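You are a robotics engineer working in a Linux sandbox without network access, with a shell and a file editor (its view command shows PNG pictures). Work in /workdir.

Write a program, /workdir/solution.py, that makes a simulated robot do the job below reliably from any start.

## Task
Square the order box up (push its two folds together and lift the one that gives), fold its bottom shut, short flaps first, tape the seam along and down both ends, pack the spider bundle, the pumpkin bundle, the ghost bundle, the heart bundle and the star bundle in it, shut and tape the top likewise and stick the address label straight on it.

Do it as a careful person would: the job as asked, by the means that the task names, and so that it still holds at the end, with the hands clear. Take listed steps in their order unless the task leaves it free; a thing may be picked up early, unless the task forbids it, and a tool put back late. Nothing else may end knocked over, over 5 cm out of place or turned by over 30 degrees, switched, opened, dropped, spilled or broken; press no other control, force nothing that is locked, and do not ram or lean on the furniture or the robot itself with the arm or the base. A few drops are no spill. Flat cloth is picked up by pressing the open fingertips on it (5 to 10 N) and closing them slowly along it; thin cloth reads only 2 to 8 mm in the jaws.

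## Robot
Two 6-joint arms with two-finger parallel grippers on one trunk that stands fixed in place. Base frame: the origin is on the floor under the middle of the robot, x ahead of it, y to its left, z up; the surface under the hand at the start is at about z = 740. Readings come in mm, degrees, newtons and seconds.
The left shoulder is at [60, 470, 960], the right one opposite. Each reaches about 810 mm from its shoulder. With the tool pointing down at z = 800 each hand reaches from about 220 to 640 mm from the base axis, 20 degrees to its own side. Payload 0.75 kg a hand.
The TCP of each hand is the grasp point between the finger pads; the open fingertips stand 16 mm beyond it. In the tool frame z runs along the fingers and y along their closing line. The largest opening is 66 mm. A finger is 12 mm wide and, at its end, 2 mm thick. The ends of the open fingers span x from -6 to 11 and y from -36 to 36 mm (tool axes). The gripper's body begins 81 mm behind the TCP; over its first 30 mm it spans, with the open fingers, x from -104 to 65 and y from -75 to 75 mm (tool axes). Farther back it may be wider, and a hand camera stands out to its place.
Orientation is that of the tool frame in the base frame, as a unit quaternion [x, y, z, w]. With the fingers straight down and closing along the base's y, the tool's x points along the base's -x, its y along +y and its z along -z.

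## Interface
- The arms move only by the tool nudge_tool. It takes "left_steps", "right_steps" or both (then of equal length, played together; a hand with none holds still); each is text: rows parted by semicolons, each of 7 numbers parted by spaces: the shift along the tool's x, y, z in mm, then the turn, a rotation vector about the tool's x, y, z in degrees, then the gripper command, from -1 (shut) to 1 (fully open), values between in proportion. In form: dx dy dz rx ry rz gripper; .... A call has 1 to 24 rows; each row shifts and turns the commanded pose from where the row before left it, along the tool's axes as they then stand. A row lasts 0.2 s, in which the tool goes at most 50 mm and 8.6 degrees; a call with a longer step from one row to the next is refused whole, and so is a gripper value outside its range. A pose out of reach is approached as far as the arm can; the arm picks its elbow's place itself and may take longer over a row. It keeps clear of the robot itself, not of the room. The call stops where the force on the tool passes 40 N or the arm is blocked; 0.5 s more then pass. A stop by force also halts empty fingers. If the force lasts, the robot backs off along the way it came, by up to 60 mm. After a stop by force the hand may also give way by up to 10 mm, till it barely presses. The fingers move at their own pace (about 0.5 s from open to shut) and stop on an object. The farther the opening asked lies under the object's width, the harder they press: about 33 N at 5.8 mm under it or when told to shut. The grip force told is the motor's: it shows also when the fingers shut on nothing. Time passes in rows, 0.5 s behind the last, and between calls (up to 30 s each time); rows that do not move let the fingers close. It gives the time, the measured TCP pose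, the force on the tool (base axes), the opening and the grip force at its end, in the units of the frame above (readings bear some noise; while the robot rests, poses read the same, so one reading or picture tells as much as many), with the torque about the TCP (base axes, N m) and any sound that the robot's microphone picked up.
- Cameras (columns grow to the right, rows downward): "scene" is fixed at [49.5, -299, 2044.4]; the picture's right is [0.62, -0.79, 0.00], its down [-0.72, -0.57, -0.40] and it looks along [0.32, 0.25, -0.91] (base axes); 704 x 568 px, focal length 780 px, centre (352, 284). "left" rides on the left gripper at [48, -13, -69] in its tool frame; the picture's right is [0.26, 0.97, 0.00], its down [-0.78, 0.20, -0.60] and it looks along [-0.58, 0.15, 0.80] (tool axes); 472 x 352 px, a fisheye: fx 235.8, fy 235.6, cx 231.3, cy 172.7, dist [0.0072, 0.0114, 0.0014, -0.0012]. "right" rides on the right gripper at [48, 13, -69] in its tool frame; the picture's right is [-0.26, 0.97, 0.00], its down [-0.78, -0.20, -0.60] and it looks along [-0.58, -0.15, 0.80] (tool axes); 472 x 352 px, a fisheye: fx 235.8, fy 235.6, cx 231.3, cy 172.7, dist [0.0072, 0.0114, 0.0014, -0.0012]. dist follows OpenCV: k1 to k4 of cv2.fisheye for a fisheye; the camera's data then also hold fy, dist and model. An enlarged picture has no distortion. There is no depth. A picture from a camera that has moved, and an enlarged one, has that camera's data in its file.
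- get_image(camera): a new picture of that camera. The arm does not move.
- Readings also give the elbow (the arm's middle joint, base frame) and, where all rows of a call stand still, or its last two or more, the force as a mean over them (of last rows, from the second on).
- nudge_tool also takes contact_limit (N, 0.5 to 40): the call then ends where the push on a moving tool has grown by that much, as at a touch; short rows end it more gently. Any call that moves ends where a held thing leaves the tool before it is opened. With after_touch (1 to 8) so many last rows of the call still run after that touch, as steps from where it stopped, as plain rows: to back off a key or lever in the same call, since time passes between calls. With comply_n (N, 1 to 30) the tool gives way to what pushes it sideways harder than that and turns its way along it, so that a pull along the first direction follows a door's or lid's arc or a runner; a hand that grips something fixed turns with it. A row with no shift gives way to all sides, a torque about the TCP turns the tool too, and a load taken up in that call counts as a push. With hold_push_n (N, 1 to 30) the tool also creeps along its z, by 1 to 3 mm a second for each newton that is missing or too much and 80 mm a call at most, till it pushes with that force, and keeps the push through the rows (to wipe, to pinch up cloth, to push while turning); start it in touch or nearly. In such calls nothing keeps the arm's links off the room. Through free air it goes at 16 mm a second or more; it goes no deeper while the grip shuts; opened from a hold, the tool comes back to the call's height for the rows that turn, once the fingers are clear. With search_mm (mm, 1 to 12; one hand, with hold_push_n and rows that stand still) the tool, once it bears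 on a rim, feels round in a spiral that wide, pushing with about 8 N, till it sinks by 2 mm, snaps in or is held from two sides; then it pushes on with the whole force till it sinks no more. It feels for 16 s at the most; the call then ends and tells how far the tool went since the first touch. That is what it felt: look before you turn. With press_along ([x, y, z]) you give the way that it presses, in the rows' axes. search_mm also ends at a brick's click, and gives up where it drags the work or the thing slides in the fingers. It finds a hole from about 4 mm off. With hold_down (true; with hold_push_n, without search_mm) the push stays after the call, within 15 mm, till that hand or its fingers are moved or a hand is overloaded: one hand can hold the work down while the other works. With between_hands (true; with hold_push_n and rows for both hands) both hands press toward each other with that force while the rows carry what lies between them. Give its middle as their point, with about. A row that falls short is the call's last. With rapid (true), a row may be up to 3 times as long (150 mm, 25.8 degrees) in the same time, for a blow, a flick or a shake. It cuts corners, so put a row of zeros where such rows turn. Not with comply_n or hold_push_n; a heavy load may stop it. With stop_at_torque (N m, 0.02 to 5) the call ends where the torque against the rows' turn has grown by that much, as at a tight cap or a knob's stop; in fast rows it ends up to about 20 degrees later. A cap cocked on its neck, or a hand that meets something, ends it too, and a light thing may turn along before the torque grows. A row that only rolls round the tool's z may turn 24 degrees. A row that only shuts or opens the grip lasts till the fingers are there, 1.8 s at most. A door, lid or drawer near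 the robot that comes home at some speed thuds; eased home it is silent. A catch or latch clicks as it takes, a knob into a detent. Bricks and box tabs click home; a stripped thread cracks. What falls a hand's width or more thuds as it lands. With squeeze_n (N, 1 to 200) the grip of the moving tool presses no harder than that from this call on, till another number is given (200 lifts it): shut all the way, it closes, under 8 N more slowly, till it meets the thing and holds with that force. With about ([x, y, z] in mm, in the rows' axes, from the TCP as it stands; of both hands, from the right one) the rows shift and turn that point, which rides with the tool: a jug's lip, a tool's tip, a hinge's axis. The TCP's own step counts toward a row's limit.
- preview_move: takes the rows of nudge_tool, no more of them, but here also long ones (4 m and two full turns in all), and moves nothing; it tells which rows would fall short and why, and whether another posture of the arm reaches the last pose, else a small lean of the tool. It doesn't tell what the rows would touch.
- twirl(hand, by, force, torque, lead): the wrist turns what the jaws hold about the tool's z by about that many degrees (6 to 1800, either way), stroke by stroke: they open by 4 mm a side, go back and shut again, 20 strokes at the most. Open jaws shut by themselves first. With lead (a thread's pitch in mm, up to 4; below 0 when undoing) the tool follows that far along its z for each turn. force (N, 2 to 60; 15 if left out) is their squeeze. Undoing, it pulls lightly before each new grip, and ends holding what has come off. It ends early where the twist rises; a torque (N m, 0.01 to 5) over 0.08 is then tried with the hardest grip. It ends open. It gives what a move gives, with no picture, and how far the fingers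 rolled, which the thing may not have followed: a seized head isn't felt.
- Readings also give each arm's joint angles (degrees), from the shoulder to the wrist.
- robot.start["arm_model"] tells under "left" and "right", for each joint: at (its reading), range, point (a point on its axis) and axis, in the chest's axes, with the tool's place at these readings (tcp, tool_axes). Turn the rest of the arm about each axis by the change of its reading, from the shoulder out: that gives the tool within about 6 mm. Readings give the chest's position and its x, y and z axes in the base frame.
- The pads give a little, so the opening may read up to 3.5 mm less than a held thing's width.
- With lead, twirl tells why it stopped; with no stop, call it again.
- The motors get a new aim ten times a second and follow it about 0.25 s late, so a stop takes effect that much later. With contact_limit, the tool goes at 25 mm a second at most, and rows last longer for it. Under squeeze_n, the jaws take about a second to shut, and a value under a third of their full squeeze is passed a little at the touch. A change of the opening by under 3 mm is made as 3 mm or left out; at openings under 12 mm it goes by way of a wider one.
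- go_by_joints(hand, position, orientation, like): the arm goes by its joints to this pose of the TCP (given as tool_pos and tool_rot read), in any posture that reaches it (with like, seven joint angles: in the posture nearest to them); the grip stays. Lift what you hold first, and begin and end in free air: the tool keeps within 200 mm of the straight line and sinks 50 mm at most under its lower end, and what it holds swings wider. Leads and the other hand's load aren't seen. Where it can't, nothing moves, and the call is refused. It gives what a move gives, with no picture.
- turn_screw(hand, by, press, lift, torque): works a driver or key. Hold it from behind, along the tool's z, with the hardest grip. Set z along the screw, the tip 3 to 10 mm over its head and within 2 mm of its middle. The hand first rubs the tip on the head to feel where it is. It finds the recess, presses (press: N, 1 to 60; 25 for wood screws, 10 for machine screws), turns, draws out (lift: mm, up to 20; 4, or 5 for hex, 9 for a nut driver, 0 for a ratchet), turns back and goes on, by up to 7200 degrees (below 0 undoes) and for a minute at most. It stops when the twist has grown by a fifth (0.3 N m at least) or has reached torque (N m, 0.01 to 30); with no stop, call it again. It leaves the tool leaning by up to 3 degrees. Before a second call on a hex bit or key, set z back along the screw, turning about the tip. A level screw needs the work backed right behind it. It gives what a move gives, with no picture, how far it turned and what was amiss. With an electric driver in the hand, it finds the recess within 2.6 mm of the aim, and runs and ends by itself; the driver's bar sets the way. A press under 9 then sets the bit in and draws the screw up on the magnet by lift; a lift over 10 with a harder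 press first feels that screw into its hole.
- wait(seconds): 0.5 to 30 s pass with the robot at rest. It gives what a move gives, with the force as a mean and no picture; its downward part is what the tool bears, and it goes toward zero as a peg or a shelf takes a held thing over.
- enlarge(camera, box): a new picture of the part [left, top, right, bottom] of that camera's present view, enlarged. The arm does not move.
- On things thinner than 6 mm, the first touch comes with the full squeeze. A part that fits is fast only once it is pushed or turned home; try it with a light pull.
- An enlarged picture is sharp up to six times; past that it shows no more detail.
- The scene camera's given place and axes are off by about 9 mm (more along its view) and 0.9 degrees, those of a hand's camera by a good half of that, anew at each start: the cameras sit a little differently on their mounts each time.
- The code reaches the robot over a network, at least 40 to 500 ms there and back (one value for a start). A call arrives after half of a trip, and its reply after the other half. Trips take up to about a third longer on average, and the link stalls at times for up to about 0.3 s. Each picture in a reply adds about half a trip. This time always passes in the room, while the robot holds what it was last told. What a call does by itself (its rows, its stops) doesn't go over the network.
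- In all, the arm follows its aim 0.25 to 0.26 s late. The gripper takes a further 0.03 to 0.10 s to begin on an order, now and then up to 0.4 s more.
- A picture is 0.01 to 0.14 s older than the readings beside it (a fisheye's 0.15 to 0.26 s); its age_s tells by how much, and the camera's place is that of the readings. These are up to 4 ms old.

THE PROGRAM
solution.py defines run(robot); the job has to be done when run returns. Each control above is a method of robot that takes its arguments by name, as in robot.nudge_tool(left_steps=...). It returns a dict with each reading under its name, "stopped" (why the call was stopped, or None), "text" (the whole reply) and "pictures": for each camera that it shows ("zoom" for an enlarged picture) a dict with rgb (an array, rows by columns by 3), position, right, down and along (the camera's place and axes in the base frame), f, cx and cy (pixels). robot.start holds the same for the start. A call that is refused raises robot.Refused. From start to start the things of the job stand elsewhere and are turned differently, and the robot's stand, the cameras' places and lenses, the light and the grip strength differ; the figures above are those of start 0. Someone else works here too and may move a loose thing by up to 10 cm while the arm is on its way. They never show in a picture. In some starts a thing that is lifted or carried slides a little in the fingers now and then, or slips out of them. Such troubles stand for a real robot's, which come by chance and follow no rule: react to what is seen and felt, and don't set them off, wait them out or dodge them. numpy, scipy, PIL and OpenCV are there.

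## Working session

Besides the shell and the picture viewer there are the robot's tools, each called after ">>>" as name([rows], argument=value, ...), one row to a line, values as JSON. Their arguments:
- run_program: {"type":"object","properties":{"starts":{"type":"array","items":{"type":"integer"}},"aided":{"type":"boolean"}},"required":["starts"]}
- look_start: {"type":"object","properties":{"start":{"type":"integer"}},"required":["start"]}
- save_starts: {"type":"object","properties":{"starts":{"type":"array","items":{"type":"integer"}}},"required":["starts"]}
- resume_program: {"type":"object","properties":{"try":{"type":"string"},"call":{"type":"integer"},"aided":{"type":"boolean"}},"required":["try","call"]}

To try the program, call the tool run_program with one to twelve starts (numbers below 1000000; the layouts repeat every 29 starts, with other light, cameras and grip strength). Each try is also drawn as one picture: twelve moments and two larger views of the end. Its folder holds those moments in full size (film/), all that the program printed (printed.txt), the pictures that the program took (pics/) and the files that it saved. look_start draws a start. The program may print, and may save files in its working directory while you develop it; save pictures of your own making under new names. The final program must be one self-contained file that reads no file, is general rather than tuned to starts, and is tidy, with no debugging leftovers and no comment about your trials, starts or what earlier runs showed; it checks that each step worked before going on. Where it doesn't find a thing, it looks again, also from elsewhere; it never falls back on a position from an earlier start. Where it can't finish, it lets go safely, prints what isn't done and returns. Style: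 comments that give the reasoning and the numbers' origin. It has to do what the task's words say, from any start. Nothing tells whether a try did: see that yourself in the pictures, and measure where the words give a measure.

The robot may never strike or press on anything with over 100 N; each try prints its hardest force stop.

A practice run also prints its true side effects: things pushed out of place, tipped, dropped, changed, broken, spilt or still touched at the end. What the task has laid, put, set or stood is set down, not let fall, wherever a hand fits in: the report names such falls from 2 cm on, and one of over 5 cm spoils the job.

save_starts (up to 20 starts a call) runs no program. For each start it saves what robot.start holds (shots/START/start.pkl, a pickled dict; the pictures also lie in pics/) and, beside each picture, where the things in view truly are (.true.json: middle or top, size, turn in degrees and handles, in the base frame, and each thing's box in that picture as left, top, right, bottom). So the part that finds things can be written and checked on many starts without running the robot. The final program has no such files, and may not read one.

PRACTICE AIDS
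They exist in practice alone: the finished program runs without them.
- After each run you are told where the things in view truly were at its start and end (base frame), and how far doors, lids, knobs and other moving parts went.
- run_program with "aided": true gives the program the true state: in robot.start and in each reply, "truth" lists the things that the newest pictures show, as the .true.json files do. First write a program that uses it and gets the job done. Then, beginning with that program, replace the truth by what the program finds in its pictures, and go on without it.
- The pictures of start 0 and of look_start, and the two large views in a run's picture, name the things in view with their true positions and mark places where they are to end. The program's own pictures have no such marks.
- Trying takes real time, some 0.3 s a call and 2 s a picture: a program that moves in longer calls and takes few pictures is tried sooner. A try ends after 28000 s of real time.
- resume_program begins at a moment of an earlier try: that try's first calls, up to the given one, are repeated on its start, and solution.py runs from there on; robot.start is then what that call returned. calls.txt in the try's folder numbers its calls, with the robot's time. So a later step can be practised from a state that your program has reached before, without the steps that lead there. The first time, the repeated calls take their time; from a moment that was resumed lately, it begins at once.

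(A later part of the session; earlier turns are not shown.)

>>> run_program(starts=[29,30,31,36,37,38,40,43,48,49,53,54], aided=true)

```text
start 29: the program ran to its end; ended at 1497 s after 772 calls; force stops 0; side effects: order carton right top is still touched; picture: runs/076_start29/film.png
truly, at the start (base frame, mm): order box middle [457.0, -23.0, 742.0], turned -78.0 degrees; spider bundle middle [563.0, 216.0, 769.0], turned -96.0 degrees; order box inside top [418.0, -32.0, 818.0], turned -78.0 degrees; pumpkin bundle middle [477.0, 272.0, 769.0], turned -96.0 degrees; ghost bundle middle [466.0, 179.0, 769.0], turned -96.0 degrees; heart bundle middle [382.0, 283.0, 769.0], turned -96.0 degrees; star bundle middle [372.0, 189.0, 769.0], turned -96.0 degrees; address label middle [652.0, -268.0, 815.0], turned -90.0 degrees; order box left bottom flap middle [371.0, -6.0, 748.0], turned to 0.0 degrees (shut 90.0, open 0.0); order box front bottom flap middle [375.0, -41.0, 742.0], turned to 0.0 degrees (shut 90.0, open 0.0); order box left wall middle [449.0, 11.0, 748.0], turned to 2.0 degrees (shut 90.0, open 0.0); order box back bottom flap middle [407.0, -188.0, 751.0], turned to 0.0 degrees (shut 90.0, open 0.0); order picking board middle [468.0, 226.0, 747.0], turned -96.0 degrees; order box back wall middle [489.0, -170.0, 751.0], turned to 178.0 degrees (shut 90.0, open 0.0); order box left top flap middle [527.0, 28.0, 748.0], turned to 0.0 degrees (shut 90.0, open 0.0); order box front top flap middle [538.0, -5.0, 742.0], turned to 0.0 degrees (shut 90.0, open 0.0)
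truly, at the end (base frame, mm): order box middle [353.0, 8.0, 787.0], turned -37.0 degrees; spider bundle middle [323.0, -31.0, 759.0], turned 51.0 degrees; order box inside top [307.0, -53.0, 748.0], turned -37.0 degrees; pumpkin bundle middle [384.0, -69.0, 762.0], turned 143.0 degrees; ghost bundle middle [274.0, 12.0, 762.0], turned 140.0 degrees; heart bundle middle [342.0, -120.0, 762.0], turned -123.0 degrees; star bundle middle [238.0, -43.0, 763.0], turned -129.0 degrees; address label middle [652.0, -268.0, 815.0], turned -90.0 degrees; order box right top flap middle [398.0, -123.0, 867.0], turned to -0.1 degrees (shut 90.0, open 0.0); order box left top flap middle [251.0, -9.0, 840.0], turned to 74.2 degrees (shut 90.0, open 0.0); order box left wall middle [220.0, 12.0, 788.0], turned to 87.4 degrees (shut 90.0, open 0.0); order box right wall middle [398.0, -123.0, 787.0], turned to 87.4 degrees (shut 90.0, open 0.0); order box back top flap middle [265.0, -118.0, 871.0], turned to -0.2 degrees (shut 90.0, open 0.0); order box front top flap middle [353.0, 8.0, 871.0], turned to 0.3 degrees (shut 90.0, open 0.0); order box right bottom flap middle [367.0, -101.0, 746.0], turned to 89.7 degrees (shut 90.0, open 0.0); order box left bottom flap middle [252.0, -9.0, 746.0], turned to 89.7 degrees (shut 90.0, open 0.0)
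truly, parts that move: order box left bottom flap turns from 90 (shut) to 0 (open) degrees: 0 at the start, -39.1 to 140.7 on the way, 89.7 at the end; order box front bottom flap turns from 90 (shut) to 0 (open) degrees: 0 at the start, -1 to 90.5 on the way, 89.9 at the end; order box left wall turns from 90 (shut) to 0 (open) degrees: 2 at the start, 2 to 135 on the way, 87.4 at the end; order box back bottom flap turns from 90 (shut) to 0 (open) degrees: 0 at the start, -6.5 to 90.5 on the way, 89.9 at the end; order box back wall turns from 90 (shut) to 0 (open) degrees: 178 at the start, 45 to 178 on the way, 92.6 at the end; order box left top flap turns from 90 (shut) to 0 (open) degrees: 0 at the start, -21.5 to 123.4 on the way, 74.2 at the end; order box front top flap turns from 90 (shut) to 0 (open) degrees: 0 at the start, 0 to 2.4 on the way, 0.3 at the end; order box back top flap turns from 90 (shut) to 0 (open) degrees: 0 at the start, -0.3 to 8 on the way, -0.2 at the end
772 FAILED fold the top shut Trouble('the fingers have missed a short flap') [('attempt', 1935), ('g', 2624), ('carry_open_box', 2283), ('pinch_short_flaps', 1968)]
11@692

start 30: the program ran to its end; ended at 415 s after 232 calls; force stops 0; side effects: order carton right is still touched; order carton back is still touched; order carton left is still touched; picture: runs/076_start30/film.png
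truly, at the start (base frame, mm): order box middle [492.0, -20.0, 742.0], turned -96.0 degrees; spider bundle middle [467.0, 208.0, 769.0], turned 92.0 degrees; order box inside top [453.0, -16.0, 818.0], turned -96.0 degrees; pumpkin bundle middle [561.0, 164.0, 769.0], turned 92.0 degrees; ghost bundle middle [558.0, 258.0, 769.0], turned 92.0 degrees; heart bundle middle [656.0, 167.0, 769.0], turned 92.0 degrees; star bundle middle [652.0, 261.0, 769.0], turned 92.0 degrees; address label middle [665.0, -248.0, 815.0], turned -103.0 degrees; order box back bottom flap middle [393.0, -160.0, 751.0], turned to 0.0 degrees (shut 90.0, open 0.0); order box front bottom flap middle [409.0, -11.0, 742.0], turned to 0.0 degrees (shut 90.0, open 0.0); order box back wall middle [476.0, -169.0, 751.0], turned to 178.0 degrees (shut 90.0, open 0.0); order box left bottom flap middle [416.0, 23.0, 748.0], turned to 0.0 degrees (shut 90.0, open 0.0); order box left wall middle [496.0, 15.0, 748.0], turned to 2.0 degrees (shut 90.0, open 0.0); order box back top flap middle [560.0, -178.0, 751.0], turned to 0.0 degrees (shut 90.0, open 0.0); order box front top flap middle [576.0, -29.0, 742.0], turned to 0.0 degrees (shut 90.0, open 0.0); order box left top flap middle [575.0, 7.0, 748.0], turned to 0.0 degrees (shut 90.0, open 0.0)
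truly, at the end (base frame, mm): order box middle [461.0, -82.0, 755.0], turned -96.0 degrees; spider bundle middle [467.0, 208.0, 769.0], turned 92.0 degrees; order box inside top [423.0, -68.0, 831.0], turned -96.0 degrees; pumpkin bundle middle [561.0, 164.0, 769.0], turned 92.0 degrees; ghost bundle middle [558.0, 258.0, 769.0], turned 92.0 degrees; heart bundle middle [656.0, 167.0, 769.0], turned 92.0 degrees; star bundle middle [652.0, 261.0, 769.0], turned 92.0 degrees; address label middle [665.0, -248.0, 815.0], turned -103.0 degrees; order box left wall middle [471.0, 12.0, 817.0], turned to 70.2 degrees (shut 90.0, open 0.0); order box right wall middle [447.0, -209.0, 842.0], turned to 70.2 degrees (shut 90.0, open 0.0); order box back wall middle [458.0, -115.0, 905.0], turned to 109.8 degrees (shut 90.0, open 0.0); order box left bottom flap middle [392.0, 21.0, 817.0], turned to 0.4 degrees (shut 90.0, open 0.0); order box left top flap middle [551.0, 4.0, 817.0], turned to -0.0 degrees (shut 90.0, open 0.0); order box right bottom flap middle [368.0, -200.0, 842.0], turned to 0.0 degrees (shut 90.0, open 0.0); order box right top flap middle [527.0, -217.0, 842.0], turned to 0.0 degrees (shut 90.0, open 0.0); order box back bottom flap middle [374.0, -105.0, 905.0], turned to 0.0 degrees (shut 90.0, open 0.0)
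truly, parts that move: order box back bottom flap turns from 90 (shut) to 0 (open) degrees: 0 at the start, 0 to 0 on the way, 0 at the end; order box front bottom flap turns from 90 (shut) to 0 (open) degrees: 0 at the start, -0.1 to 0.1 on the way, 0.1 at the end; order box back wall turns from 90 (shut) to 0 (open) degrees: 178 at the start, 103.2 to 178 on the way, 109.8 at the end; order box left bottom flap turns from 90 (shut) to 0 (open) degrees: 0 at the start, 0 to 0.4 on the way, 0.4 at the end; order box left wall turns from 90 (shut) to 0 (open) degrees: 2 at the start, 2 to 76.8 on the way, 70.2 at the end; order box back top flap turns from 90 (shut) to 0 (open) degrees: 0 at the start, 0 to 0 on the way, 0 at the end; order box front top flap turns from 90 (shut) to 0 (open) degrees: 0 at the start, 0 to 0.7 on the way, 0.4 at the end; order box left top flap turns from 90 (shut) to 0 (open) degrees: 0 at the start, 0 to 0 on the way, -0 at the end
232 FAILED square the box up Trouble('the fingers have missed the fold') [('again', 2628), ('again', 1746), ('attempt', 1784), ('bend_walls', 1880)]
1@31

start 31: the program ran to its end; ended at 754 s after 399 calls; force stops 0; side effects: none; picture: runs/076_start31/film.png
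truly, at the start (base frame, mm): order box middle [449.0, -92.0, 742.0], turned -102.0 degrees; spider bundle middle [346.0, 327.0, 769.0], turned 8.0 degrees; order box inside top [410.0, -84.0, 818.0], turned -102.0 degrees; pumpkin bundle middle [311.0, 230.0, 769.0], turned 8.0 degrees; ghost bundle middle [404.0, 242.0, 769.0], turned 8.0 degrees; heart bundle middle [323.0, 136.0, 769.0], turned 8.0 degrees; star bundle middle [417.0, 148.0, 769.0], turned 8.0 degrees; address label middle [649.0, -312.0, 815.0], turned -86.0 degrees; order box left bottom flap middle [377.0, -42.0, 748.0], turned to 0.0 degrees (shut 90.0, open 0.0); order box front bottom flap middle [367.0, -75.0, 742.0], turned to 0.0 degrees (shut 90.0, open 0.0); order box left wall middle [456.0, -58.0, 748.0], turned to 2.0 degrees (shut 90.0, open 0.0); order box back bottom flap middle [336.0, -222.0, 751.0], turned to 0.0 degrees (shut 90.0, open 0.0); order box back wall middle [418.0, -239.0, 751.0], turned to 178.0 degrees (shut 90.0, open 0.0); order box left top flap middle [534.0, -74.0, 748.0], turned to 0.0 degrees (shut 90.0, open 0.0); order box front top flap middle [531.0, -109.0, 742.0], turned to 0.0 degrees (shut 90.0, open 0.0); order picking board middle [358.0, 233.0, 747.0], turned 8.0 degrees
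truly, at the end (base frame, mm): order box middle [498.0, -166.0, 787.0], turned -89.0 degrees; spider bundle middle [317.0, 25.0, 755.0], turned 12.0 degrees; order box inside top [421.0, -167.0, 748.0], turned -89.0 degrees; pumpkin bundle middle [311.0, 230.0, 769.0], turned 8.0 degrees; ghost bundle middle [404.0, 242.0, 769.0], turned 8.0 degrees; heart bundle middle [323.0, 136.0, 769.0], turned 8.0 degrees; star bundle middle [417.0, 148.0, 769.0], turned 8.0 degrees; address label middle [649.0, -312.0, 815.0], turned -86.0 degrees; order box left top flap middle [420.0, -57.0, 867.0], turned to 0.0 degrees (shut 90.0, open 0.0); order box left wall middle [420.0, -57.0, 787.0], turned to 88.0 degrees (shut 90.0, open 0.0); order box left bottom flap middle [421.0, -96.0, 745.0], turned to 89.8 degrees (shut 90.0, open 0.0); order box back top flap middle [345.0, -173.0, 871.0], turned to 0.8 degrees (shut 90.0, open 0.0); order box back wall middle [344.0, -173.0, 787.0], turned to 92.0 degrees (shut 90.0, open 0.0); order box back bottom flap middle [382.0, -172.0, 742.0], turned to 90.1 degrees (shut 90.0, open 0.0); order picking board middle [358.0, 233.0, 747.0], turned 8.0 degrees; order box front bottom flap middle [460.0, -166.0, 742.0], turned to 90.0 degrees (shut 90.0, open 0.0)
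truly, parts that move: order box left bottom flap turns from 90 (shut) to 0 (open) degrees: 0 at the start, -39.7 to 139.5 on the way, 89.8 at the end; order box front bottom flap turns from 90 (shut) to 0 (open) degrees: 0 at the start, -0.2 to 90.5 on the way, 90 at the end; order box left wall turns from 90 (shut) to 0 (open) degrees: 2 at the start, 2 to 91 on the way, 88 at the end; order box back bottom flap turns from 90 (shut) to 0 (open) degrees: 0 at the start, -7.2 to 90.5 on the way, 90.1 at the end; order box back wall turns from 90 (shut) to 0 (open) degrees: 178 at the start, 45 to 178 on the way, 92 at the end; order box left top flap turns from 90 (shut) to 0 (open) degrees: 0 at the start, 0 to 0 on the way, 0 at the end; order box front top flap turns from 90 (shut) to 0 (open) degrees: 0 at the start, -0.8 to 3 on the way, -0.8 at the end; order box back top flap turns from 90 (shut) to 0 (open) degrees: 0 at the start, 0 to 8.8 on the way, 0.8 at the end
399 FAILED pack the spider bundle Trouble('the spider bundle is not where it was') [('again', 1746), ('attempt', 2312), ('stow', 2406), ('take_bundle', 2356)]
6@327

start 36: the program ran to its end; ended at 942 s after 506 calls; force stops 1, the hardest at 40 N; side effects: none; picture: runs/076_start36/film.png
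truly, at the start (base frame, mm): spider bundle middle [604.0, 50.0, 769.0], turned -98.0 degrees; order box inside top [433.0, -171.0, 818.0], turned -111.0 degrees; pumpkin bundle middle [519.0, 109.0, 769.0], turned -98.0 degrees; ghost bundle middle [506.0, 16.0, 769.0], turned -98.0 degrees; heart bundle middle [425.0, 122.0, 769.0], turned -98.0 degrees; star bundle middle [412.0, 29.0, 769.0], turned -98.0 degrees; address label middle [623.0, -391.0, 815.0], turned -89.0 degrees; order box front bottom flap middle [392.0, -154.0, 742.0], turned to 0.0 degrees (shut 90.0, open 0.0); order box left bottom flap middle [409.0, -123.0, 748.0], turned to 0.0 degrees (shut 90.0, open 0.0); order box left wall middle [483.0, -152.0, 748.0], turned to 2.0 degrees (shut 90.0, open 0.0); order box back bottom flap middle [337.0, -294.0, 751.0], turned to 0.0 degrees (shut 90.0, open 0.0); order box back wall middle [415.0, -325.0, 751.0], turned to 178.0 degrees (shut 90.0, open 0.0); order box left top flap middle [557.0, -182.0, 748.0], turned to 0.0 degrees (shut 90.0, open 0.0); order box front top flap middle [548.0, -216.0, 742.0], turned to 0.0 degrees (shut 90.0, open 0.0); order box back top flap middle [493.0, -355.0, 751.0], turned to 0.0 degrees (shut 90.0, open 0.0); order picking board middle [510.0, 63.0, 747.0], turned -98.0 degrees
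truly, at the end (base frame, mm): order box middle [456.0, -182.0, 787.0], turned -101.0 degrees; spider bundle middle [635.0, 37.0, 769.0], turned -107.0 degrees; order box inside top [381.0, -167.0, 748.0], turned -101.0 degrees; pumpkin bundle middle [519.0, 109.0, 769.0], turned -98.0 degrees; ghost bundle middle [506.0, 16.0, 769.0], turned -98.0 degrees; heart bundle middle [425.0, 122.0, 769.0], turned -98.0 degrees; star bundle middle [412.0, 29.0, 769.0], turned -98.0 degrees; address label middle [623.0, -391.0, 815.0], turned -89.0 degrees; red tape gun middle [489.0, -566.0, 769.0], turned 2.0 degrees; folded orange t-shirt middle [480.0, -835.0, 771.0], turned -89.0 degrees; folded orange t-shirt middle [490.0, -831.0, 750.0], turned -91.0 degrees; order box right top flap middle [358.0, -280.0, 867.0], turned to -0.0 degrees (shut 90.0, open 0.0)
truly, parts that move: order box front bottom flap turns from 90 (shut) to 0 (open) degrees: 0 at the start, 0 to 90.6 on the way, 90.1 at the end; order box left bottom flap turns from 90 (shut) to 0 (open) degrees: 0 at the start, -37.3 to 141.7 on the way, 89.9 at the end; order box left wall turns from 90 (shut) to 0 (open) degrees: 2 at the start, 2 to 135 on the way, 87.4 at the end; order box back bottom flap turns from 90 (shut) to 0 (open) degrees: 0 at the start, -6 to 90.5 on the way, 90.1 at the end; order box back wall turns from 90 (shut) to 0 (open) degrees: 178 at the start, 45 to 178 on the way, 92.6 at the end; order box left top flap turns from 90 (shut) to 0 (open) degrees: 0 at the start, 0 to 0 on the way, -0 at the end; order box front top flap turns from 90 (shut) to 0 (open) degrees: 0 at the start, -2.4 to 3.2 on the way, -0.3 at the end; order box back top flap turns from 90 (shut) to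 0 (open) degrees: 0 at the start, -0.5 to 1.8 on the way, -0.5 at the end
506 FAILED pack the spider bundle OutOfReach('the left hand cannot get to [640.  66. 840.]') [('take_bundle', 2350), ('to', 1366), ('in_the_way', 1364), ('posture', 726)]
6@454

start 37: the program ran to its end; ended at 182 s after 94 calls; force stops 1, the hardest at 49 N; side effects: order carton back bottom is still touched; picture: runs/076_start37/film.png
truly, at the start (base frame, mm): spider bundle middle [534.0, 93.0, 769.0], turned -91.0 degrees; order box inside top [415.0, -198.0, 818.0], turned -120.0 degrees; pumpkin bundle middle [442.0, 141.0, 769.0], turned -91.0 degrees; ghost bundle middle [441.0, 47.0, 769.0], turned -91.0 degrees; heart bundle middle [347.0, 141.0, 769.0], turned -91.0 degrees; star bundle middle [346.0, 47.0, 769.0], turned -91.0 degrees; address label middle [639.0, -380.0, 815.0], turned -88.0 degrees; order box left bottom flap middle [398.0, -147.0, 748.0], turned to 0.0 degrees (shut 90.0, open 0.0); order box front bottom flap middle [377.0, -175.0, 742.0], turned to 0.0 degrees (shut 90.0, open 0.0); order box left wall middle [467.0, -187.0, 748.0], turned to 2.0 degrees (shut 90.0, open 0.0); order box back bottom flap middle [301.0, -304.0, 751.0], turned to 0.0 degrees (shut 90.0, open 0.0); order box back wall middle [373.0, -347.0, 751.0], turned to 178.0 degrees (shut 90.0, open 0.0); order picking board middle [439.0, 94.0, 747.0], turned -91.0 degrees; order box left top flap middle [536.0, -228.0, 748.0], turned to 0.0 degrees (shut 90.0, open 0.0); order box front top flap middle [521.0, -260.0, 742.0], turned to 0.0 degrees (shut 90.0, open 0.0); order box back top flap middle [445.0, -389.0, 751.0], turned to 0.0 degrees (shut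 90.0, open 0.0)
truly, at the end (base frame, mm): spider bundle middle [534.0, 93.0, 769.0], turned -91.0 degrees; order box inside top [364.0, -359.0, 818.0], turned -120.0 degrees; pumpkin bundle middle [442.0, 141.0, 769.0], turned -91.0 degrees; ghost bundle middle [441.0, 47.0, 769.0], turned -91.0 degrees; heart bundle middle [347.0, 141.0, 769.0], turned -91.0 degrees; star bundle middle [346.0, 47.0, 769.0], turned -91.0 degrees; address label middle [639.0, -380.0, 815.0], turned -88.0 degrees; order box back bottom flap middle [260.0, -450.0, 819.0], turned to -0.1 degrees (shut 90.0, open 0.0); order box back wall middle [333.0, -492.0, 819.0], turned to 150.8 degrees (shut 90.0, open 0.0); order box back top flap middle [405.0, -534.0, 819.0], turned to 0.1 degrees (shut 90.0, open 0.0); order box right bottom flap middle [241.0, -491.0, 779.0], turned to 1.2 degrees (shut 90.0, open 0.0); order box right wall middle [310.0, -531.0, 779.0], turned to 29.2 degrees (shut 90.0, open 0.0); order box left bottom flap middle [352.0, -299.0, 782.0], turned to 0.3 degrees (shut 90.0, open 0.0); order box left wall middle [421.0, -339.0, 782.0], turned to 29.2 degrees (shut 90.0, open 0.0); order picking board middle [439.0, 94.0, 747.0], turned -91.0 degrees; order box front bottom flap middle [326.0, -337.0, 742.0], turned to 0.1 degrees (shut 90.0, open 0.0)
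truly, parts that move: order box left bottom flap turns from 90 (shut) to 0 (open) degrees: 0 at the start, 0 to 0.4 on the way, 0.3 at the end; order box front bottom flap turns from 90 (shut) to 0 (open) degrees: 0 at the start, 0 to 1 on the way, 0.1 at the end; order box left wall turns from 90 (shut) to 0 (open) degrees: 2 at the start, 2 to 74.4 on the way, 29.2 at the end; order box back bottom flap turns from 90 (shut) to 0 (open) degrees: 0 at the start, -0.1 to 0 on the way, -0.1 at the end; order box back wall turns from 90 (shut) to 0 (open) degrees: 178 at the start, 105.6 to 178 on the way, 150.8 at the end; order box left top flap turns from 90 (shut) to 0 (open) degrees: 0 at the start, 0 to 0 on the way, 0 at the end; order box front top flap turns from 90 (shut) to 0 (open) degrees: 0 at the start, 0 to 0.1 on the way, 0.1 at the end; order box back top flap turns from 90 (shut) to 0 (open) degrees: 0 at the start, 0 to 0.1 on the way, 0.1 at the end
94 FAILED square the box up Trouble('the box is not to be found') [('square_up', 1786), ('again', 2628), ('again', 1745), ('find_box', 1420)]
1@34

start 38: the program ran to its end; ended at 355 s after 195 calls; force stops 2, the hardest at 44 N; side effects: order carton right is still touched; order carton back is still touched; order carton left is still touched; picture: runs/076_start38/film.png
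truly, at the start (base frame, mm): spider bundle middle [348.0, 57.0, 769.0], turned -179.0 degrees; order box inside top [535.0, -129.0, 818.0], turned -159.0 degrees; pumpkin bundle middle [394.0, 150.0, 769.0], turned -179.0 degrees; ghost bundle middle [300.0, 148.0, 769.0], turned -179.0 degrees; heart bundle middle [393.0, 245.0, 769.0], turned -179.0 degrees; star bundle middle [299.0, 243.0, 769.0], turned -179.0 degrees; address label middle [632.0, -390.0, 815.0], turned -90.0 degrees; order picking board middle [347.0, 152.0, 747.0], turned -179.0 degrees; order box back bottom flap middle [379.0, -141.0, 751.0], turned to 0.0 degrees (shut 90.0, open 0.0); order box right bottom flap middle [348.0, -157.0, 744.0], turned to -0.0 degrees (shut 90.0, open 0.0); order box back wall middle [409.0, -219.0, 751.0], turned to 178.0 degrees (shut 90.0, open 0.0); dust cap middle [535.0, 260.0, 760.0], turned -90.0 degrees; spacer ring middle [535.0, 330.0, 764.0], turned -90.0 degrees; order box back top flap middle [439.0, -298.0, 751.0], turned to 0.0 degrees (shut 90.0, open 0.0); order box front bottom flap middle [520.0, -88.0, 742.0], turned to 0.0 degrees (shut 90.0, open 0.0); focus lens middle [600.0, 260.0, 763.0], turned -90.0 degrees
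truly, at the end (base frame, mm): order box middle [401.0, -198.0, 757.0], turned -90.0 degrees; spider bundle middle [348.0, 57.0, 769.0], turned -179.0 degrees; order box inside top [362.0, -187.0, 833.0], turned -90.0 degrees; pumpkin bundle middle [394.0, 150.0, 769.0], turned -179.0 degrees; ghost bundle middle [300.0, 148.0, 769.0], turned -179.0 degrees; heart bundle middle [393.0, 245.0, 769.0], turned -179.0 degrees; star bundle middle [299.0, 243.0, 769.0], turned -179.0 degrees; address label middle [632.0, -390.0, 815.0], turned -90.0 degrees; order box left wall middle [401.0, -102.0, 817.0], turned to 70.3 degrees (shut 90.0, open 0.0); order box right wall middle [401.0, -324.0, 847.0], turned to 70.3 degrees (shut 90.0, open 0.0); order box back wall middle [401.0, -228.0, 907.0], turned to 109.8 degrees (shut 90.0, open 0.0); order box left bottom flap middle [321.0, -102.0, 817.0], turned to 0.4 degrees (shut 90.0, open 0.0); order box left top flap middle [481.0, -102.0, 817.0], turned to -0.0 degrees (shut 90.0, open 0.0); order box right bottom flap middle [321.0, -324.0, 847.0], turned to -0.0 degrees (shut 90.0, open 0.0); order box right top flap middle [481.0, -324.0, 847.0], turned to 0.0 degrees (shut 90.0, open 0.0); order box back bottom flap middle [317.0, -228.0, 907.0], turned to 0.3 degrees (shut 90.0, open 0.0)
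truly, parts that move: order box back bottom flap turns from 90 (shut) to 0 (open) degrees: 0 at the start, 0 to 0.3 on the way, 0.3 at the end; order box right bottom flap turns from 90 (shut) to 0 (open) degrees: -0 at the start, -0 to -0 on the way, -0 at the end; order box back wall turns from 90 (shut) to 0 (open) degrees: 178 at the start, 104.6 to 178 on the way, 109.8 at the end; order box back top flap turns from 90 (shut) to 0 (open) degrees: 0 at the start, 0 to 0.3 on the way, 0.3 at the end; order box front bottom flap turns from 90 (shut) to 0 (open) degrees: 0 at the start, -0.1 to 0.3 on the way, 0.1 at the end; order box left bottom flap turns from 90 (shut) to 0 (open) degrees: 0 at the start, 0 to 0.6 on the way, 0.4 at the end; order box left wall turns from 90 (shut) to 0 (open) degrees: 2 at the start, 2 to 75.4 on the way, 70.3 at the end; order box front top flap turns from 90 (shut) to 0 (open) degrees: 0 at the start, 0 to 0.9 on the way, 0.4 at the end
195 FAILED square the box up Stopped('stopped in row 5 (right hand): the force on the tool passed its limit at 40 N (the readings are from after the stop); the commanded pose is now the measured one') [('bend_walls', 1877), ('go', 782), ('play', 2558), ('play', 805)]
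1@33

start 40: the program ran to its end; ended at 190 s after 86 calls; force stops 0; side effects: none; picture: runs/076_start40/film.png
truly, at the start (base frame, mm): order box middle [417.0, 3.0, 742.0], turned -90.0 degrees; spider bundle middle [490.0, 295.0, 769.0], turned -90.0 degrees; order box inside top [377.0, 3.0, 818.0], turned -90.0 degrees; pumpkin bundle middle [398.0, 342.0, 769.0], turned -90.0 degrees; ghost bundle middle [398.0, 248.0, 769.0], turned -90.0 degrees; heart bundle middle [303.0, 342.0, 769.0], turned -90.0 degrees; star bundle middle [303.0, 248.0, 769.0], turned -90.0 degrees; address label middle [571.0, -184.0, 815.0], turned -96.0 degrees; order picking board middle [395.0, 295.0, 747.0], turned -90.0 degrees; order box left bottom flap middle [337.0, 39.0, 748.0], turned to 0.0 degrees (shut 90.0, open 0.0); order box front bottom flap middle [333.0, 4.0, 742.0], turned to 0.0 degrees (shut 90.0, open 0.0); order box left wall middle [417.0, 38.0, 748.0], turned to 2.0 degrees (shut 90.0, open 0.0); order box back bottom flap middle [332.0, -146.0, 751.0], turned to 0.0 degrees (shut 90.0, open 0.0); dust cap middle [485.0, 460.0, 760.0], turned -90.0 degrees; order box back wall middle [416.0, -147.0, 751.0], turned to 178.0 degrees (shut 90.0, open 0.0); order box left top flap middle [497.0, 38.0, 748.0], turned to 0.0 degrees (shut 90.0, open 0.0)
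truly, at the end (base frame, mm): order box middle [432.0, -314.0, 813.0], turned -116.0 degrees; spider bundle middle [490.0, 295.0, 769.0], turned -90.0 degrees; order box inside top [390.0, -319.0, 888.0], turned -116.0 degrees; pumpkin bundle middle [398.0, 342.0, 769.0], turned -90.0 degrees; ghost bundle middle [398.0, 248.0, 769.0], turned -90.0 degrees; heart bundle middle [303.0, 342.0, 769.0], turned -90.0 degrees; star bundle middle [303.0, 248.0, 769.0], turned -90.0 degrees; address label middle [571.0, -184.0, 815.0], turned -96.0 degrees; order box left bottom flap middle [374.0, -254.0, 857.0], turned to -0.1 degrees (shut 90.0, open 0.0); order box front bottom flap middle [357.0, -279.0, 817.0], turned to 1.2 degrees (shut 90.0, open 0.0); order box left wall middle [447.0, -288.0, 853.0], turned to 20.5 degrees (shut 90.0, open 0.0); order box back bottom flap middle [293.0, -416.0, 830.0], turned to 0.0 degrees (shut 90.0, open 0.0); order box back wall middle [369.0, -451.0, 826.0], turned to 159.5 degrees (shut 90.0, open 0.0); order box left top flap middle [519.0, -322.0, 849.0], turned to 0.1 degrees (shut 90.0, open 0.0); order box right bottom flap middle [283.0, -444.0, 790.0], turned to 1.0 degrees (shut 90.0, open 0.0); red tape gun middle [430.0, -335.0, 769.0], turned 0.0 degrees
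truly, parts that move: order box left bottom flap turns from 90 (shut) to 0 (open) degrees: 0 at the start, -0.1 to 0 on the way, -0.1 at the end; order box front bottom flap turns from 90 (shut) to 0 (open) degrees: 0 at the start, 0 to 1.2 on the way, 1.2 at the end; order box left wall turns from 90 (shut) to 0 (open) degrees: 2 at the start, 2 to 73.6 on the way, 20.5 at the end; order box back bottom flap turns from 90 (shut) to 0 (open) degrees: 0 at the start, 0 to 0 on the way, 0 at the end; order box back wall turns from 90 (shut) to 0 (open) degrees: 178 at the start, 106.4 to 178 on the way, 159.5 at the end; order box left top flap turns from 90 (shut) to 0 (open) degrees: 0 at the start, 0 to 0.1 on the way, 0.1 at the end; order box front top flap turns from 90 (shut) to 0 (open) degrees: 0 at the start, 0 to 1.3 on the way, 1.3 at the end; order box back top flap turns from 90 (shut) to 0 (open) degrees: 0 at the start, 0 to 0 on the way, 0 at the end
86 FAILED square the box up Trouble('the box is not to be found') [('square_up', 1786), ('again', 2628), ('again', 1745), ('find_box', 1420)]
1@31

start 43: the program ran to its end; ended at 423 s after 216 calls; force stops 0; side effects: order carton right is still touched; order carton back is still touched; order carton left is still touched; picture: runs/076_start43/film.png
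truly, at the start (base frame, mm): spider bundle middle [592.0, 190.0, 769.0], turned -89.0 degrees; order box inside top [443.0, -61.0, 818.0], turned -95.0 degrees; pumpkin bundle middle [499.0, 235.0, 769.0], turned -89.0 degrees; ghost bundle middle [501.0, 141.0, 769.0], turned -89.0 degrees; heart bundle middle [404.0, 233.0, 769.0], turned -89.0 degrees; star bundle middle [406.0, 139.0, 769.0], turned -89.0 degrees; address label middle [665.0, -283.0, 815.0], turned -90.0 degrees; order box back bottom flap middle [387.0, -207.0, 751.0], turned to 0.0 degrees (shut 90.0, open 0.0); order box front bottom flap middle [399.0, -57.0, 742.0], turned to 0.0 degrees (shut 90.0, open 0.0); order box left bottom flap middle [406.0, -23.0, 748.0], turned to 0.0 degrees (shut 90.0, open 0.0); order picking board middle [497.0, 188.0, 747.0], turned -89.0 degrees; order box back wall middle [470.0, -214.0, 751.0], turned to 178.0 degrees (shut 90.0, open 0.0); order box left wall middle [486.0, -29.0, 748.0], turned to 2.0 degrees (shut 90.0, open 0.0); dust cap middle [585.0, 360.0, 760.0], turned -90.0 degrees; order box left top flap middle [566.0, -36.0, 748.0], turned to 0.0 degrees (shut 90.0, open 0.0); order box back top flap middle [554.0, -221.0, 751.0], turned to 0.0 degrees (shut 90.0, open 0.0)
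truly, at the end (base frame, mm): order box middle [453.0, -107.0, 755.0], turned -90.0 degrees; spider bundle middle [592.0, 190.0, 769.0], turned -89.0 degrees; order box inside top [414.0, -97.0, 831.0], turned -90.0 degrees; pumpkin bundle middle [499.0, 235.0, 769.0], turned -89.0 degrees; ghost bundle middle [501.0, 141.0, 769.0], turned -89.0 degrees; heart bundle middle [404.0, 233.0, 769.0], turned -89.0 degrees; star bundle middle [406.0, 139.0, 769.0], turned -89.0 degrees; address label middle [665.0, -283.0, 815.0], turned -90.0 degrees; order box left wall middle [453.0, -11.0, 817.0], turned to 71.2 degrees (shut 90.0, open 0.0); order box right wall middle [454.0, -233.0, 844.0], turned to 71.2 degrees (shut 90.0, open 0.0); order box back wall middle [454.0, -137.0, 906.0], turned to 108.8 degrees (shut 90.0, open 0.0); order box left bottom flap middle [373.0, -11.0, 817.0], turned to 0.4 degrees (shut 90.0, open 0.0); order box left top flap middle [533.0, -11.0, 817.0], turned to -0.0 degrees (shut 90.0, open 0.0); order box right bottom flap middle [374.0, -233.0, 844.0], turned to 0.1 degrees (shut 90.0, open 0.0); order box back bottom flap middle [370.0, -137.0, 906.0], turned to 0.0 degrees (shut 90.0, open 0.0); order box right top flap middle [534.0, -233.0, 843.0], turned to 0.0 degrees (shut 90.0, open 0.0)
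truly, parts that move: order box back bottom flap turns from 90 (shut) to 0 (open) degrees: 0 at the start, 0 to 0 on the way, 0 at the end; order box front bottom flap turns from 90 (shut) to 0 (open) degrees: 0 at the start, 0 to 0.3 on the way, 0.1 at the end; order box left bottom flap turns from 90 (shut) to 0 (open) degrees: 0 at the start, 0 to 0.4 on the way, 0.4 at the end; order box back wall turns from 90 (shut) to 0 (open) degrees: 178 at the start, 102.8 to 178 on the way, 108.8 at the end; order box left wall turns from 90 (shut) to 0 (open) degrees: 2 at the start, 2 to 77.2 on the way, 71.2 at the end; order box left top flap turns from 90 (shut) to 0 (open) degrees: 0 at the start, 0 to 0 on the way, -0 at the end; order box back top flap turns from 90 (shut) to 0 (open) degrees: 0 at the start, 0 to 0 on the way, 0 at the end; order box front top flap turns from 90 (shut) to 0 (open) degrees: 0 at the start, 0 to 0.8 on the way, 0.4 at the end
216 FAILED square the box up Trouble('the fingers have missed the fold') [('again', 2628), ('again', 1746), ('attempt', 1784), ('bend_walls', 1880)]
1@31

start 48: the program ran to its end; ended at 1277 s after 671 calls; force stops 0; side effects: none; picture: runs/076_start48/film.png
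truly, at the start (base frame, mm): spider bundle middle [544.0, 229.0, 769.0], turned -97.0 degrees; order box inside top [424.0, -8.0, 818.0], turned -91.0 degrees; pumpkin bundle middle [459.0, 287.0, 769.0], turned -97.0 degrees; ghost bundle middle [446.0, 194.0, 769.0], turned -97.0 degrees; heart bundle middle [364.0, 299.0, 769.0], turned -97.0 degrees; star bundle middle [352.0, 206.0, 769.0], turned -97.0 degrees; address label middle [654.0, -234.0, 815.0], turned -113.0 degrees; order box back bottom flap middle [377.0, -157.0, 751.0], turned to 0.0 degrees (shut 90.0, open 0.0); order box front bottom flap middle [379.0, -8.0, 742.0], turned to 0.0 degrees (shut 90.0, open 0.0); order box left bottom flap middle [384.0, 28.0, 748.0], turned to 0.0 degrees (shut 90.0, open 0.0); order box back wall middle [461.0, -159.0, 751.0], turned to 178.0 degrees (shut 90.0, open 0.0); order box left wall middle [464.0, 26.0, 748.0], turned to 2.0 degrees (shut 90.0, open 0.0); order picking board middle [450.0, 241.0, 747.0], turned -97.0 degrees; order box back top flap middle [544.0, -160.0, 751.0], turned to 0.0 degrees (shut 90.0, open 0.0); order box front top flap middle [547.0, -10.0, 742.0], turned to 0.0 degrees (shut 90.0, open 0.0); order box left top flap middle [544.0, 25.0, 748.0], turned to 0.0 degrees (shut 90.0, open 0.0)
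truly, at the end (base frame, mm): order box middle [411.0, -296.0, 787.0], turned -135.0 degrees; spider bundle middle [378.0, -261.0, 759.0], turned -45.0 degrees; order box inside top [356.0, -242.0, 748.0], turned -135.0 degrees; pumpkin bundle middle [334.0, -316.0, 762.0], turned 46.0 degrees; ghost bundle middle [424.0, -219.0, 762.0], turned 48.0 degrees; heart bundle middle [284.0, -266.0, 762.0], turned 138.0 degrees; star bundle middle [352.0, 206.0, 769.0], turned -97.0 degrees; address label middle [654.0, -234.0, 815.0], turned -113.0 degrees; order box right top flap middle [277.0, -323.0, 867.0], turned to 1.3 degrees (shut 90.0, open 0.0); order box back top flap middle [299.0, -191.0, 871.0], turned to 0.7 degrees (shut 90.0, open 0.0); order box front top flap middle [411.0, -296.0, 871.0], turned to 0.2 degrees (shut 90.0, open 0.0); order box left top flap middle [436.0, -160.0, 867.0], turned to -7.0 degrees (shut 90.0, open 0.0); order box right wall middle [276.0, -323.0, 787.0], turned to 88.3 degrees (shut 90.0, open 0.0); order box back wall middle [299.0, -191.0, 787.0], turned to 91.7 degrees (shut 90.0, open 0.0); order box left wall middle [433.0, -164.0, 787.0], turned to 88.3 degrees (shut 90.0, open 0.0); red tape gun middle [438.0, -353.0, 769.0], turned 21.0 degrees
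truly, parts that move: order box back bottom flap turns from 90 (shut) to 0 (open) degrees: 0 at the start, -5.2 to 90.7 on the way, 90 at the end; order box front bottom flap turns from 90 (shut) to 0 (open) degrees: 0 at the start, -0.7 to 90.7 on the way, 90 at the end; order box left bottom flap turns from 90 (shut) to 0 (open) degrees: 0 at the start, -35 to 141.1 on the way, 89.7 at the end; order box back wall turns from 90 (shut) to 0 (open) degrees: 178 at the start, 45 to 178 on the way, 91.7 at the end; order box left wall turns from 90 (shut) to 0 (open) degrees: 2 at the start, 2 to 135.1 on the way, 88.3 at the end; order box back top flap turns from 90 (shut) to 0 (open) degrees: 0 at the start, -0.2 to 7.2 on the way, 0.7 at the end; order box front top flap turns from 90 (shut) to 0 (open) degrees: 0 at the start, 0 to 2.9 on the way, 0.2 at the end; order box left top flap turns from 90 (shut) to 0 (open) degrees: 0 at the start, -23.9 to 0 on the way, -7 at the end
671 FAILED pack the star bundle OutOfReach('the left hand cannot get to [ 428. -163.  954.]') [('approach', 1394), ('to', 1366), ('in_the_way', 1364), ('posture', 726)]
10@642

start 49: the program ran to its end; ended at 538 s after 273 calls; force stops 0; side effects: none; picture: runs/076_start49/film.png
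truly, at the start (base frame, mm): order box middle [411.0, -187.0, 742.0], turned -113.0 degrees; spider bundle middle [531.0, 97.0, 769.0], turned -91.0 degrees; order box inside top [375.0, -172.0, 818.0], turned -113.0 degrees; pumpkin bundle middle [439.0, 145.0, 769.0], turned -91.0 degrees; ghost bundle middle [438.0, 51.0, 769.0], turned -91.0 degrees; heart bundle middle [344.0, 146.0, 769.0], turned -91.0 degrees; star bundle middle [343.0, 52.0, 769.0], turned -91.0 degrees; address label middle [579.0, -416.0, 815.0], turned -68.0 degrees; order box left bottom flap middle [351.0, -123.0, 748.0], turned to 0.0 degrees (shut 90.0, open 0.0); order box front bottom flap middle [334.0, -154.0, 742.0], turned to 0.0 degrees (shut 90.0, open 0.0); order box left wall middle [425.0, -155.0, 748.0], turned to 2.0 degrees (shut 90.0, open 0.0); order picking board middle [436.0, 98.0, 747.0], turned -91.0 degrees; order box back bottom flap middle [275.0, -292.0, 751.0], turned to 0.0 degrees (shut 90.0, open 0.0); order box back wall middle [353.0, -325.0, 751.0], turned to 178.0 degrees (shut 90.0, open 0.0); order box left top flap middle [498.0, -186.0, 748.0], turned to 0.0 degrees (shut 90.0, open 0.0); order box front top flap middle [488.0, -220.0, 742.0], turned to 0.0 degrees (shut 90.0, open 0.0)
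truly, at the end (base frame, mm): order box middle [363.0, -138.0, 742.0], turned -91.0 degrees; spider bundle middle [531.0, 97.0, 769.0], turned -91.0 degrees; order box inside top [323.0, -138.0, 818.0], turned -91.0 degrees; pumpkin bundle middle [439.0, 145.0, 769.0], turned -91.0 degrees; ghost bundle middle [438.0, 51.0, 769.0], turned -91.0 degrees; heart bundle middle [344.0, 146.0, 769.0], turned -91.0 degrees; star bundle middle [344.0, 53.0, 769.0], turned -91.0 degrees; address label middle [579.0, -416.0, 815.0], turned -68.0 degrees; order box back wall middle [361.0, -273.0, 811.0], turned to 154.4 degrees (shut 90.0, open 0.0); order box back top flap middle [445.0, -275.0, 811.0], turned to 0.0 degrees (shut 90.0, open 0.0); order box back bottom flap middle [277.0, -272.0, 811.0], turned to 0.0 degrees (shut 90.0, open 0.0); order box right wall middle [360.0, -317.0, 774.0], turned to 25.6 degrees (shut 90.0, open 0.0); order box right bottom flap middle [280.0, -315.0, 774.0], turned to 0.0 degrees (shut 90.0, open 0.0); order box left wall middle [364.0, -95.0, 778.0], turned to 25.6 degrees (shut 90.0, open 0.0); order box left top flap middle [443.0, -96.0, 778.0], turned to -0.0 degrees (shut 90.0, open 0.0); order box left bottom flap middle [284.0, -94.0, 778.0], turned to 0.4 degrees (shut 90.0, open 0.0)
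truly, parts that move: order box left bottom flap turns from 90 (shut) to 0 (open) degrees: 0 at the start, 0 to 0.5 on the way, 0.4 at the end; order box front bottom flap turns from 90 (shut) to 0 (open) degrees: 0 at the start, -0.1 to 0.6 on the way, 0.1 at the end; order box left wall turns from 90 (shut) to 0 (open) degrees: 2 at the start, 2 to 76.5 on the way, 25.6 at the end; order box back bottom flap turns from 90 (shut) to 0 (open) degrees: 0 at the start, 0 to 0 on the way, 0 at the end; order box back wall turns from 90 (shut) to 0 (open) degrees: 178 at the start, 103.5 to 178 on the way, 154.4 at the end; order box left top flap turns from 90 (shut) to 0 (open) degrees: 0 at the start, 0 to 0 on the way, -0 at the end; order box front top flap turns from 90 (shut) to 0 (open) degrees: 0 at the start, 0 to 0.9 on the way, 0.9 at the end; order box back top flap turns from 90 (shut) to 0 (open) degrees: 0 at the start, 0 to 0 on the way, 0 at the end
273 FAILED square the box up Trouble('the box does not look as it should') [('again', 1746), ('attempt', 1784), ('bend_walls', 1895), ('see', 1388)]
1@35

start 53: the program ran to its end; ended at 1005 s after 480 calls; force stops 0; side effects: none; picture: runs/076_start53/film.png
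truly, at the start (base frame, mm): order box middle [389.0, -120.0, 742.0], turned -109.0 degrees; spider bundle middle [513.0, 160.0, 769.0], turned -87.0 degrees; order box inside top [352.0, -107.0, 818.0], turned -109.0 degrees; pumpkin bundle middle [419.0, 202.0, 769.0], turned -87.0 degrees; ghost bundle middle [424.0, 108.0, 769.0], turned -87.0 degrees; heart bundle middle [324.0, 197.0, 769.0], turned -87.0 degrees; star bundle middle [329.0, 103.0, 769.0], turned -87.0 degrees; address label middle [590.0, -340.0, 815.0], turned -78.0 degrees; order box front bottom flap middle [310.0, -93.0, 742.0], turned to 0.0 degrees (shut 90.0, open 0.0); order box left bottom flap middle [325.0, -61.0, 748.0], turned to 0.0 degrees (shut 90.0, open 0.0); order box back bottom flap middle [261.0, -235.0, 751.0], turned to 0.0 degrees (shut 90.0, open 0.0); order box left wall middle [401.0, -87.0, 748.0], turned to 2.0 degrees (shut 90.0, open 0.0); order box back wall middle [341.0, -262.0, 751.0], turned to 178.0 degrees (shut 90.0, open 0.0); order picking board middle [418.0, 155.0, 747.0], turned -87.0 degrees; order box left top flap middle [476.0, -113.0, 748.0], turned to 0.0 degrees (shut 90.0, open 0.0); order box front top flap middle [469.0, -147.0, 742.0], turned to 0.0 degrees (shut 90.0, open 0.0)
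truly, at the end (base frame, mm): order box middle [488.0, -253.0, 787.0], turned -105.0 degrees; spider bundle middle [442.0, -238.0, 759.0], turned -15.0 degrees; order box inside top [414.0, -234.0, 748.0], turned -105.0 degrees; pumpkin bundle middle [436.0, -314.0, 762.0], turned 87.0 degrees; ghost bundle middle [424.0, 108.0, 769.0], turned -87.0 degrees; heart bundle middle [324.0, 197.0, 769.0], turned -87.0 degrees; star bundle middle [329.0, 103.0, 769.0], turned -87.0 degrees; address label middle [590.0, -340.0, 815.0], turned -78.0 degrees; order box right top flap middle [385.0, -345.0, 867.0], turned to 0.6 degrees (shut 90.0, open 0.0); order box left top flap middle [442.0, -124.0, 867.0], turned to -7.9 degrees (shut 90.0, open 0.0); order box back top flap middle [338.0, -221.0, 871.0], turned to 0.5 degrees (shut 90.0, open 0.0); order box left wall middle [441.0, -129.0, 787.0], turned to 87.4 degrees (shut 90.0, open 0.0); order box right wall middle [385.0, -345.0, 787.0], turned to 87.4 degrees (shut 90.0, open 0.0); order box front top flap middle [488.0, -253.0, 871.0], turned to 0.5 degrees (shut 90.0, open 0.0); order box back wall middle [338.0, -221.0, 787.0], turned to 92.6 degrees (shut 90.0, open 0.0); order picking board middle [418.0, 155.0, 747.0], turned -87.0 degrees
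truly, parts that move: order box front bottom flap turns from 90 (shut) to 0 (open) degrees: 0 at the start, -0.2 to 90.4 on the way, 90 at the end; order box left bottom flap turns from 90 (shut) to 0 (open) degrees: 0 at the start, -39.7 to 140 on the way, 89.7 at the end; order box back bottom flap turns from 90 (shut) to 0 (open) degrees: 0 at the start, -7.3 to 90.4 on the way, 90 at the end; order box left wall turns from 90 (shut) to 0 (open) degrees: 2 at the start, 2 to 135 on the way, 87.4 at the end; order box back wall turns from 90 (shut) to 0 (open) degrees: 178 at the start, 45 to 178 on the way, 92.6 at the end; order box left top flap turns from 90 (shut) to 0 (open) degrees: 0 at the start, -26.1 to 0 on the way, -7.9 at the end; order box front top flap turns from 90 (shut) to 0 (open) degrees: 0 at the start, -0.2 to 5.4 on the way, 0.5 at the end; order box back top flap turns from 90 (shut) to 0 (open) degrees: 0 at the start, 0 to 7.8 on the way, 0.5 at the end
480 FAILED pack the ghost bundle OutOfReach('the left hand cannot get to [ 444. -120.  954.]') [('approach', 1394), ('to', 1366), ('in_the_way', 1364), ('posture', 726)]
8@454

start 54: the program ran to its end; ended at 325 s after 184 calls; force stops 0; side effects: order carton right is still touched; order carton back is still touched; order carton left is still touched; picture: runs/076_start54/film.png
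truly, at the start (base frame, mm): spider bundle middle [481.0, 296.0, 769.0], turned -90.0 degrees; order box inside top [353.0, 62.0, 818.0], turned -114.0 degrees; pumpkin bundle middle [389.0, 343.0, 769.0], turned -90.0 degrees; ghost bundle middle [389.0, 249.0, 769.0], turned -90.0 degrees; heart bundle middle [294.0, 342.0, 769.0], turned -90.0 degrees; star bundle middle [294.0, 248.0, 769.0], turned -90.0 degrees; address label middle [569.0, -200.0, 815.0], turned -100.0 degrees; order box back bottom flap middle [252.0, -58.0, 751.0], turned to 0.0 degrees (shut 90.0, open 0.0); order box front bottom flap middle [312.0, 80.0, 742.0], turned to 0.0 degrees (shut 90.0, open 0.0); order box back wall middle [328.0, -91.0, 751.0], turned to 178.0 degrees (shut 90.0, open 0.0); order box left bottom flap middle [330.0, 110.0, 748.0], turned to 0.0 degrees (shut 90.0, open 0.0); order box left wall middle [403.0, 78.0, 748.0], turned to 2.0 degrees (shut 90.0, open 0.0); order box back top flap middle [405.0, -125.0, 751.0], turned to 0.0 degrees (shut 90.0, open 0.0); order box front top flap middle [466.0, 12.0, 742.0], turned to 0.0 degrees (shut 90.0, open 0.0); order box left top flap middle [476.0, 46.0, 748.0], turned to 0.0 degrees (shut 90.0, open 0.0); order picking board middle [386.0, 296.0, 747.0], turned -90.0 degrees
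truly, at the end (base frame, mm): order box middle [429.0, -11.0, 755.0], turned -100.0 degrees; spider bundle middle [481.0, 296.0, 769.0], turned -90.0 degrees; order box inside top [392.0, 5.0, 831.0], turned -100.0 degrees; pumpkin bundle middle [389.0, 343.0, 769.0], turned -90.0 degrees; ghost bundle middle [389.0, 249.0, 769.0], turned -90.0 degrees; address label middle [569.0, -200.0, 815.0], turned -100.0 degrees; order box left wall middle [446.0, 81.0, 817.0], turned to 69.7 degrees (shut 90.0, open 0.0); order box right wall middle [407.0, -138.0, 843.0], turned to 69.7 degrees (shut 90.0, open 0.0); order box back wall middle [424.0, -45.0, 904.0], turned to 110.3 degrees (shut 90.0, open 0.0); order box left bottom flap middle [368.0, 95.0, 817.0], turned to 0.0 degrees (shut 90.0, open 0.0); order box left top flap middle [525.0, 67.0, 817.0], turned to -0.0 degrees (shut 90.0, open 0.0); order box right top flap middle [486.0, -152.0, 842.0], turned to 0.0 degrees (shut 90.0, open 0.0); order box back top flap middle [506.0, -60.0, 904.0], turned to 0.1 degrees (shut 90.0, open 0.0); order box right bottom flap middle [328.0, -123.0, 843.0], turned to 0.0 degrees (shut 90.0, open 0.0); order box back bottom flap middle [341.0, -30.0, 905.0], turned to 0.1 degrees (shut 90.0, open 0.0); order box front bottom flap middle [347.0, 3.0, 755.0], turned to 0.1 degrees (shut 90.0, open 0.0)
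truly, parts that move: order box back bottom flap turns from 90 (shut) to 0 (open) degrees: 0 at the start, 0 to 0.1 on the way, 0.1 at the end; order box front bottom flap turns from 90 (shut) to 0 (open) degrees: 0 at the start, 0 to 0.1 on the way, 0.1 at the end; order box back wall turns from 90 (shut) to 0 (open) degrees: 178 at the start, 102.4 to 178 on the way, 110.3 at the end; order box left bottom flap turns from 90 (shut) to 0 (open) degrees: 0 at the start, 0 to 0 on the way, 0 at the end; order box left wall turns from 90 (shut) to 0 (open) degrees: 2 at the start, 2 to 77.6 on the way, 69.7 at the end; order box back top flap turns from 90 (shut) to 0 (open) degrees: 0 at the start, 0 to 0.1 on the way, 0.1 at the end; order box front top flap turns from 90 (shut) to 0 (open) degrees: 0 at the start, 0 to 0.9 on the way, 0.3 at the end; order box left top flap turns from 90 (shut) to 0 (open) degrees: 0 at the start, -0.1 to 0 on the way, -0 at the end
184 FAILED square the box up Trouble('the fingers have missed the fold') [('again', 2628), ('again', 1746), ('attempt', 1784), ('bend_walls', 1880)]
1@31
```

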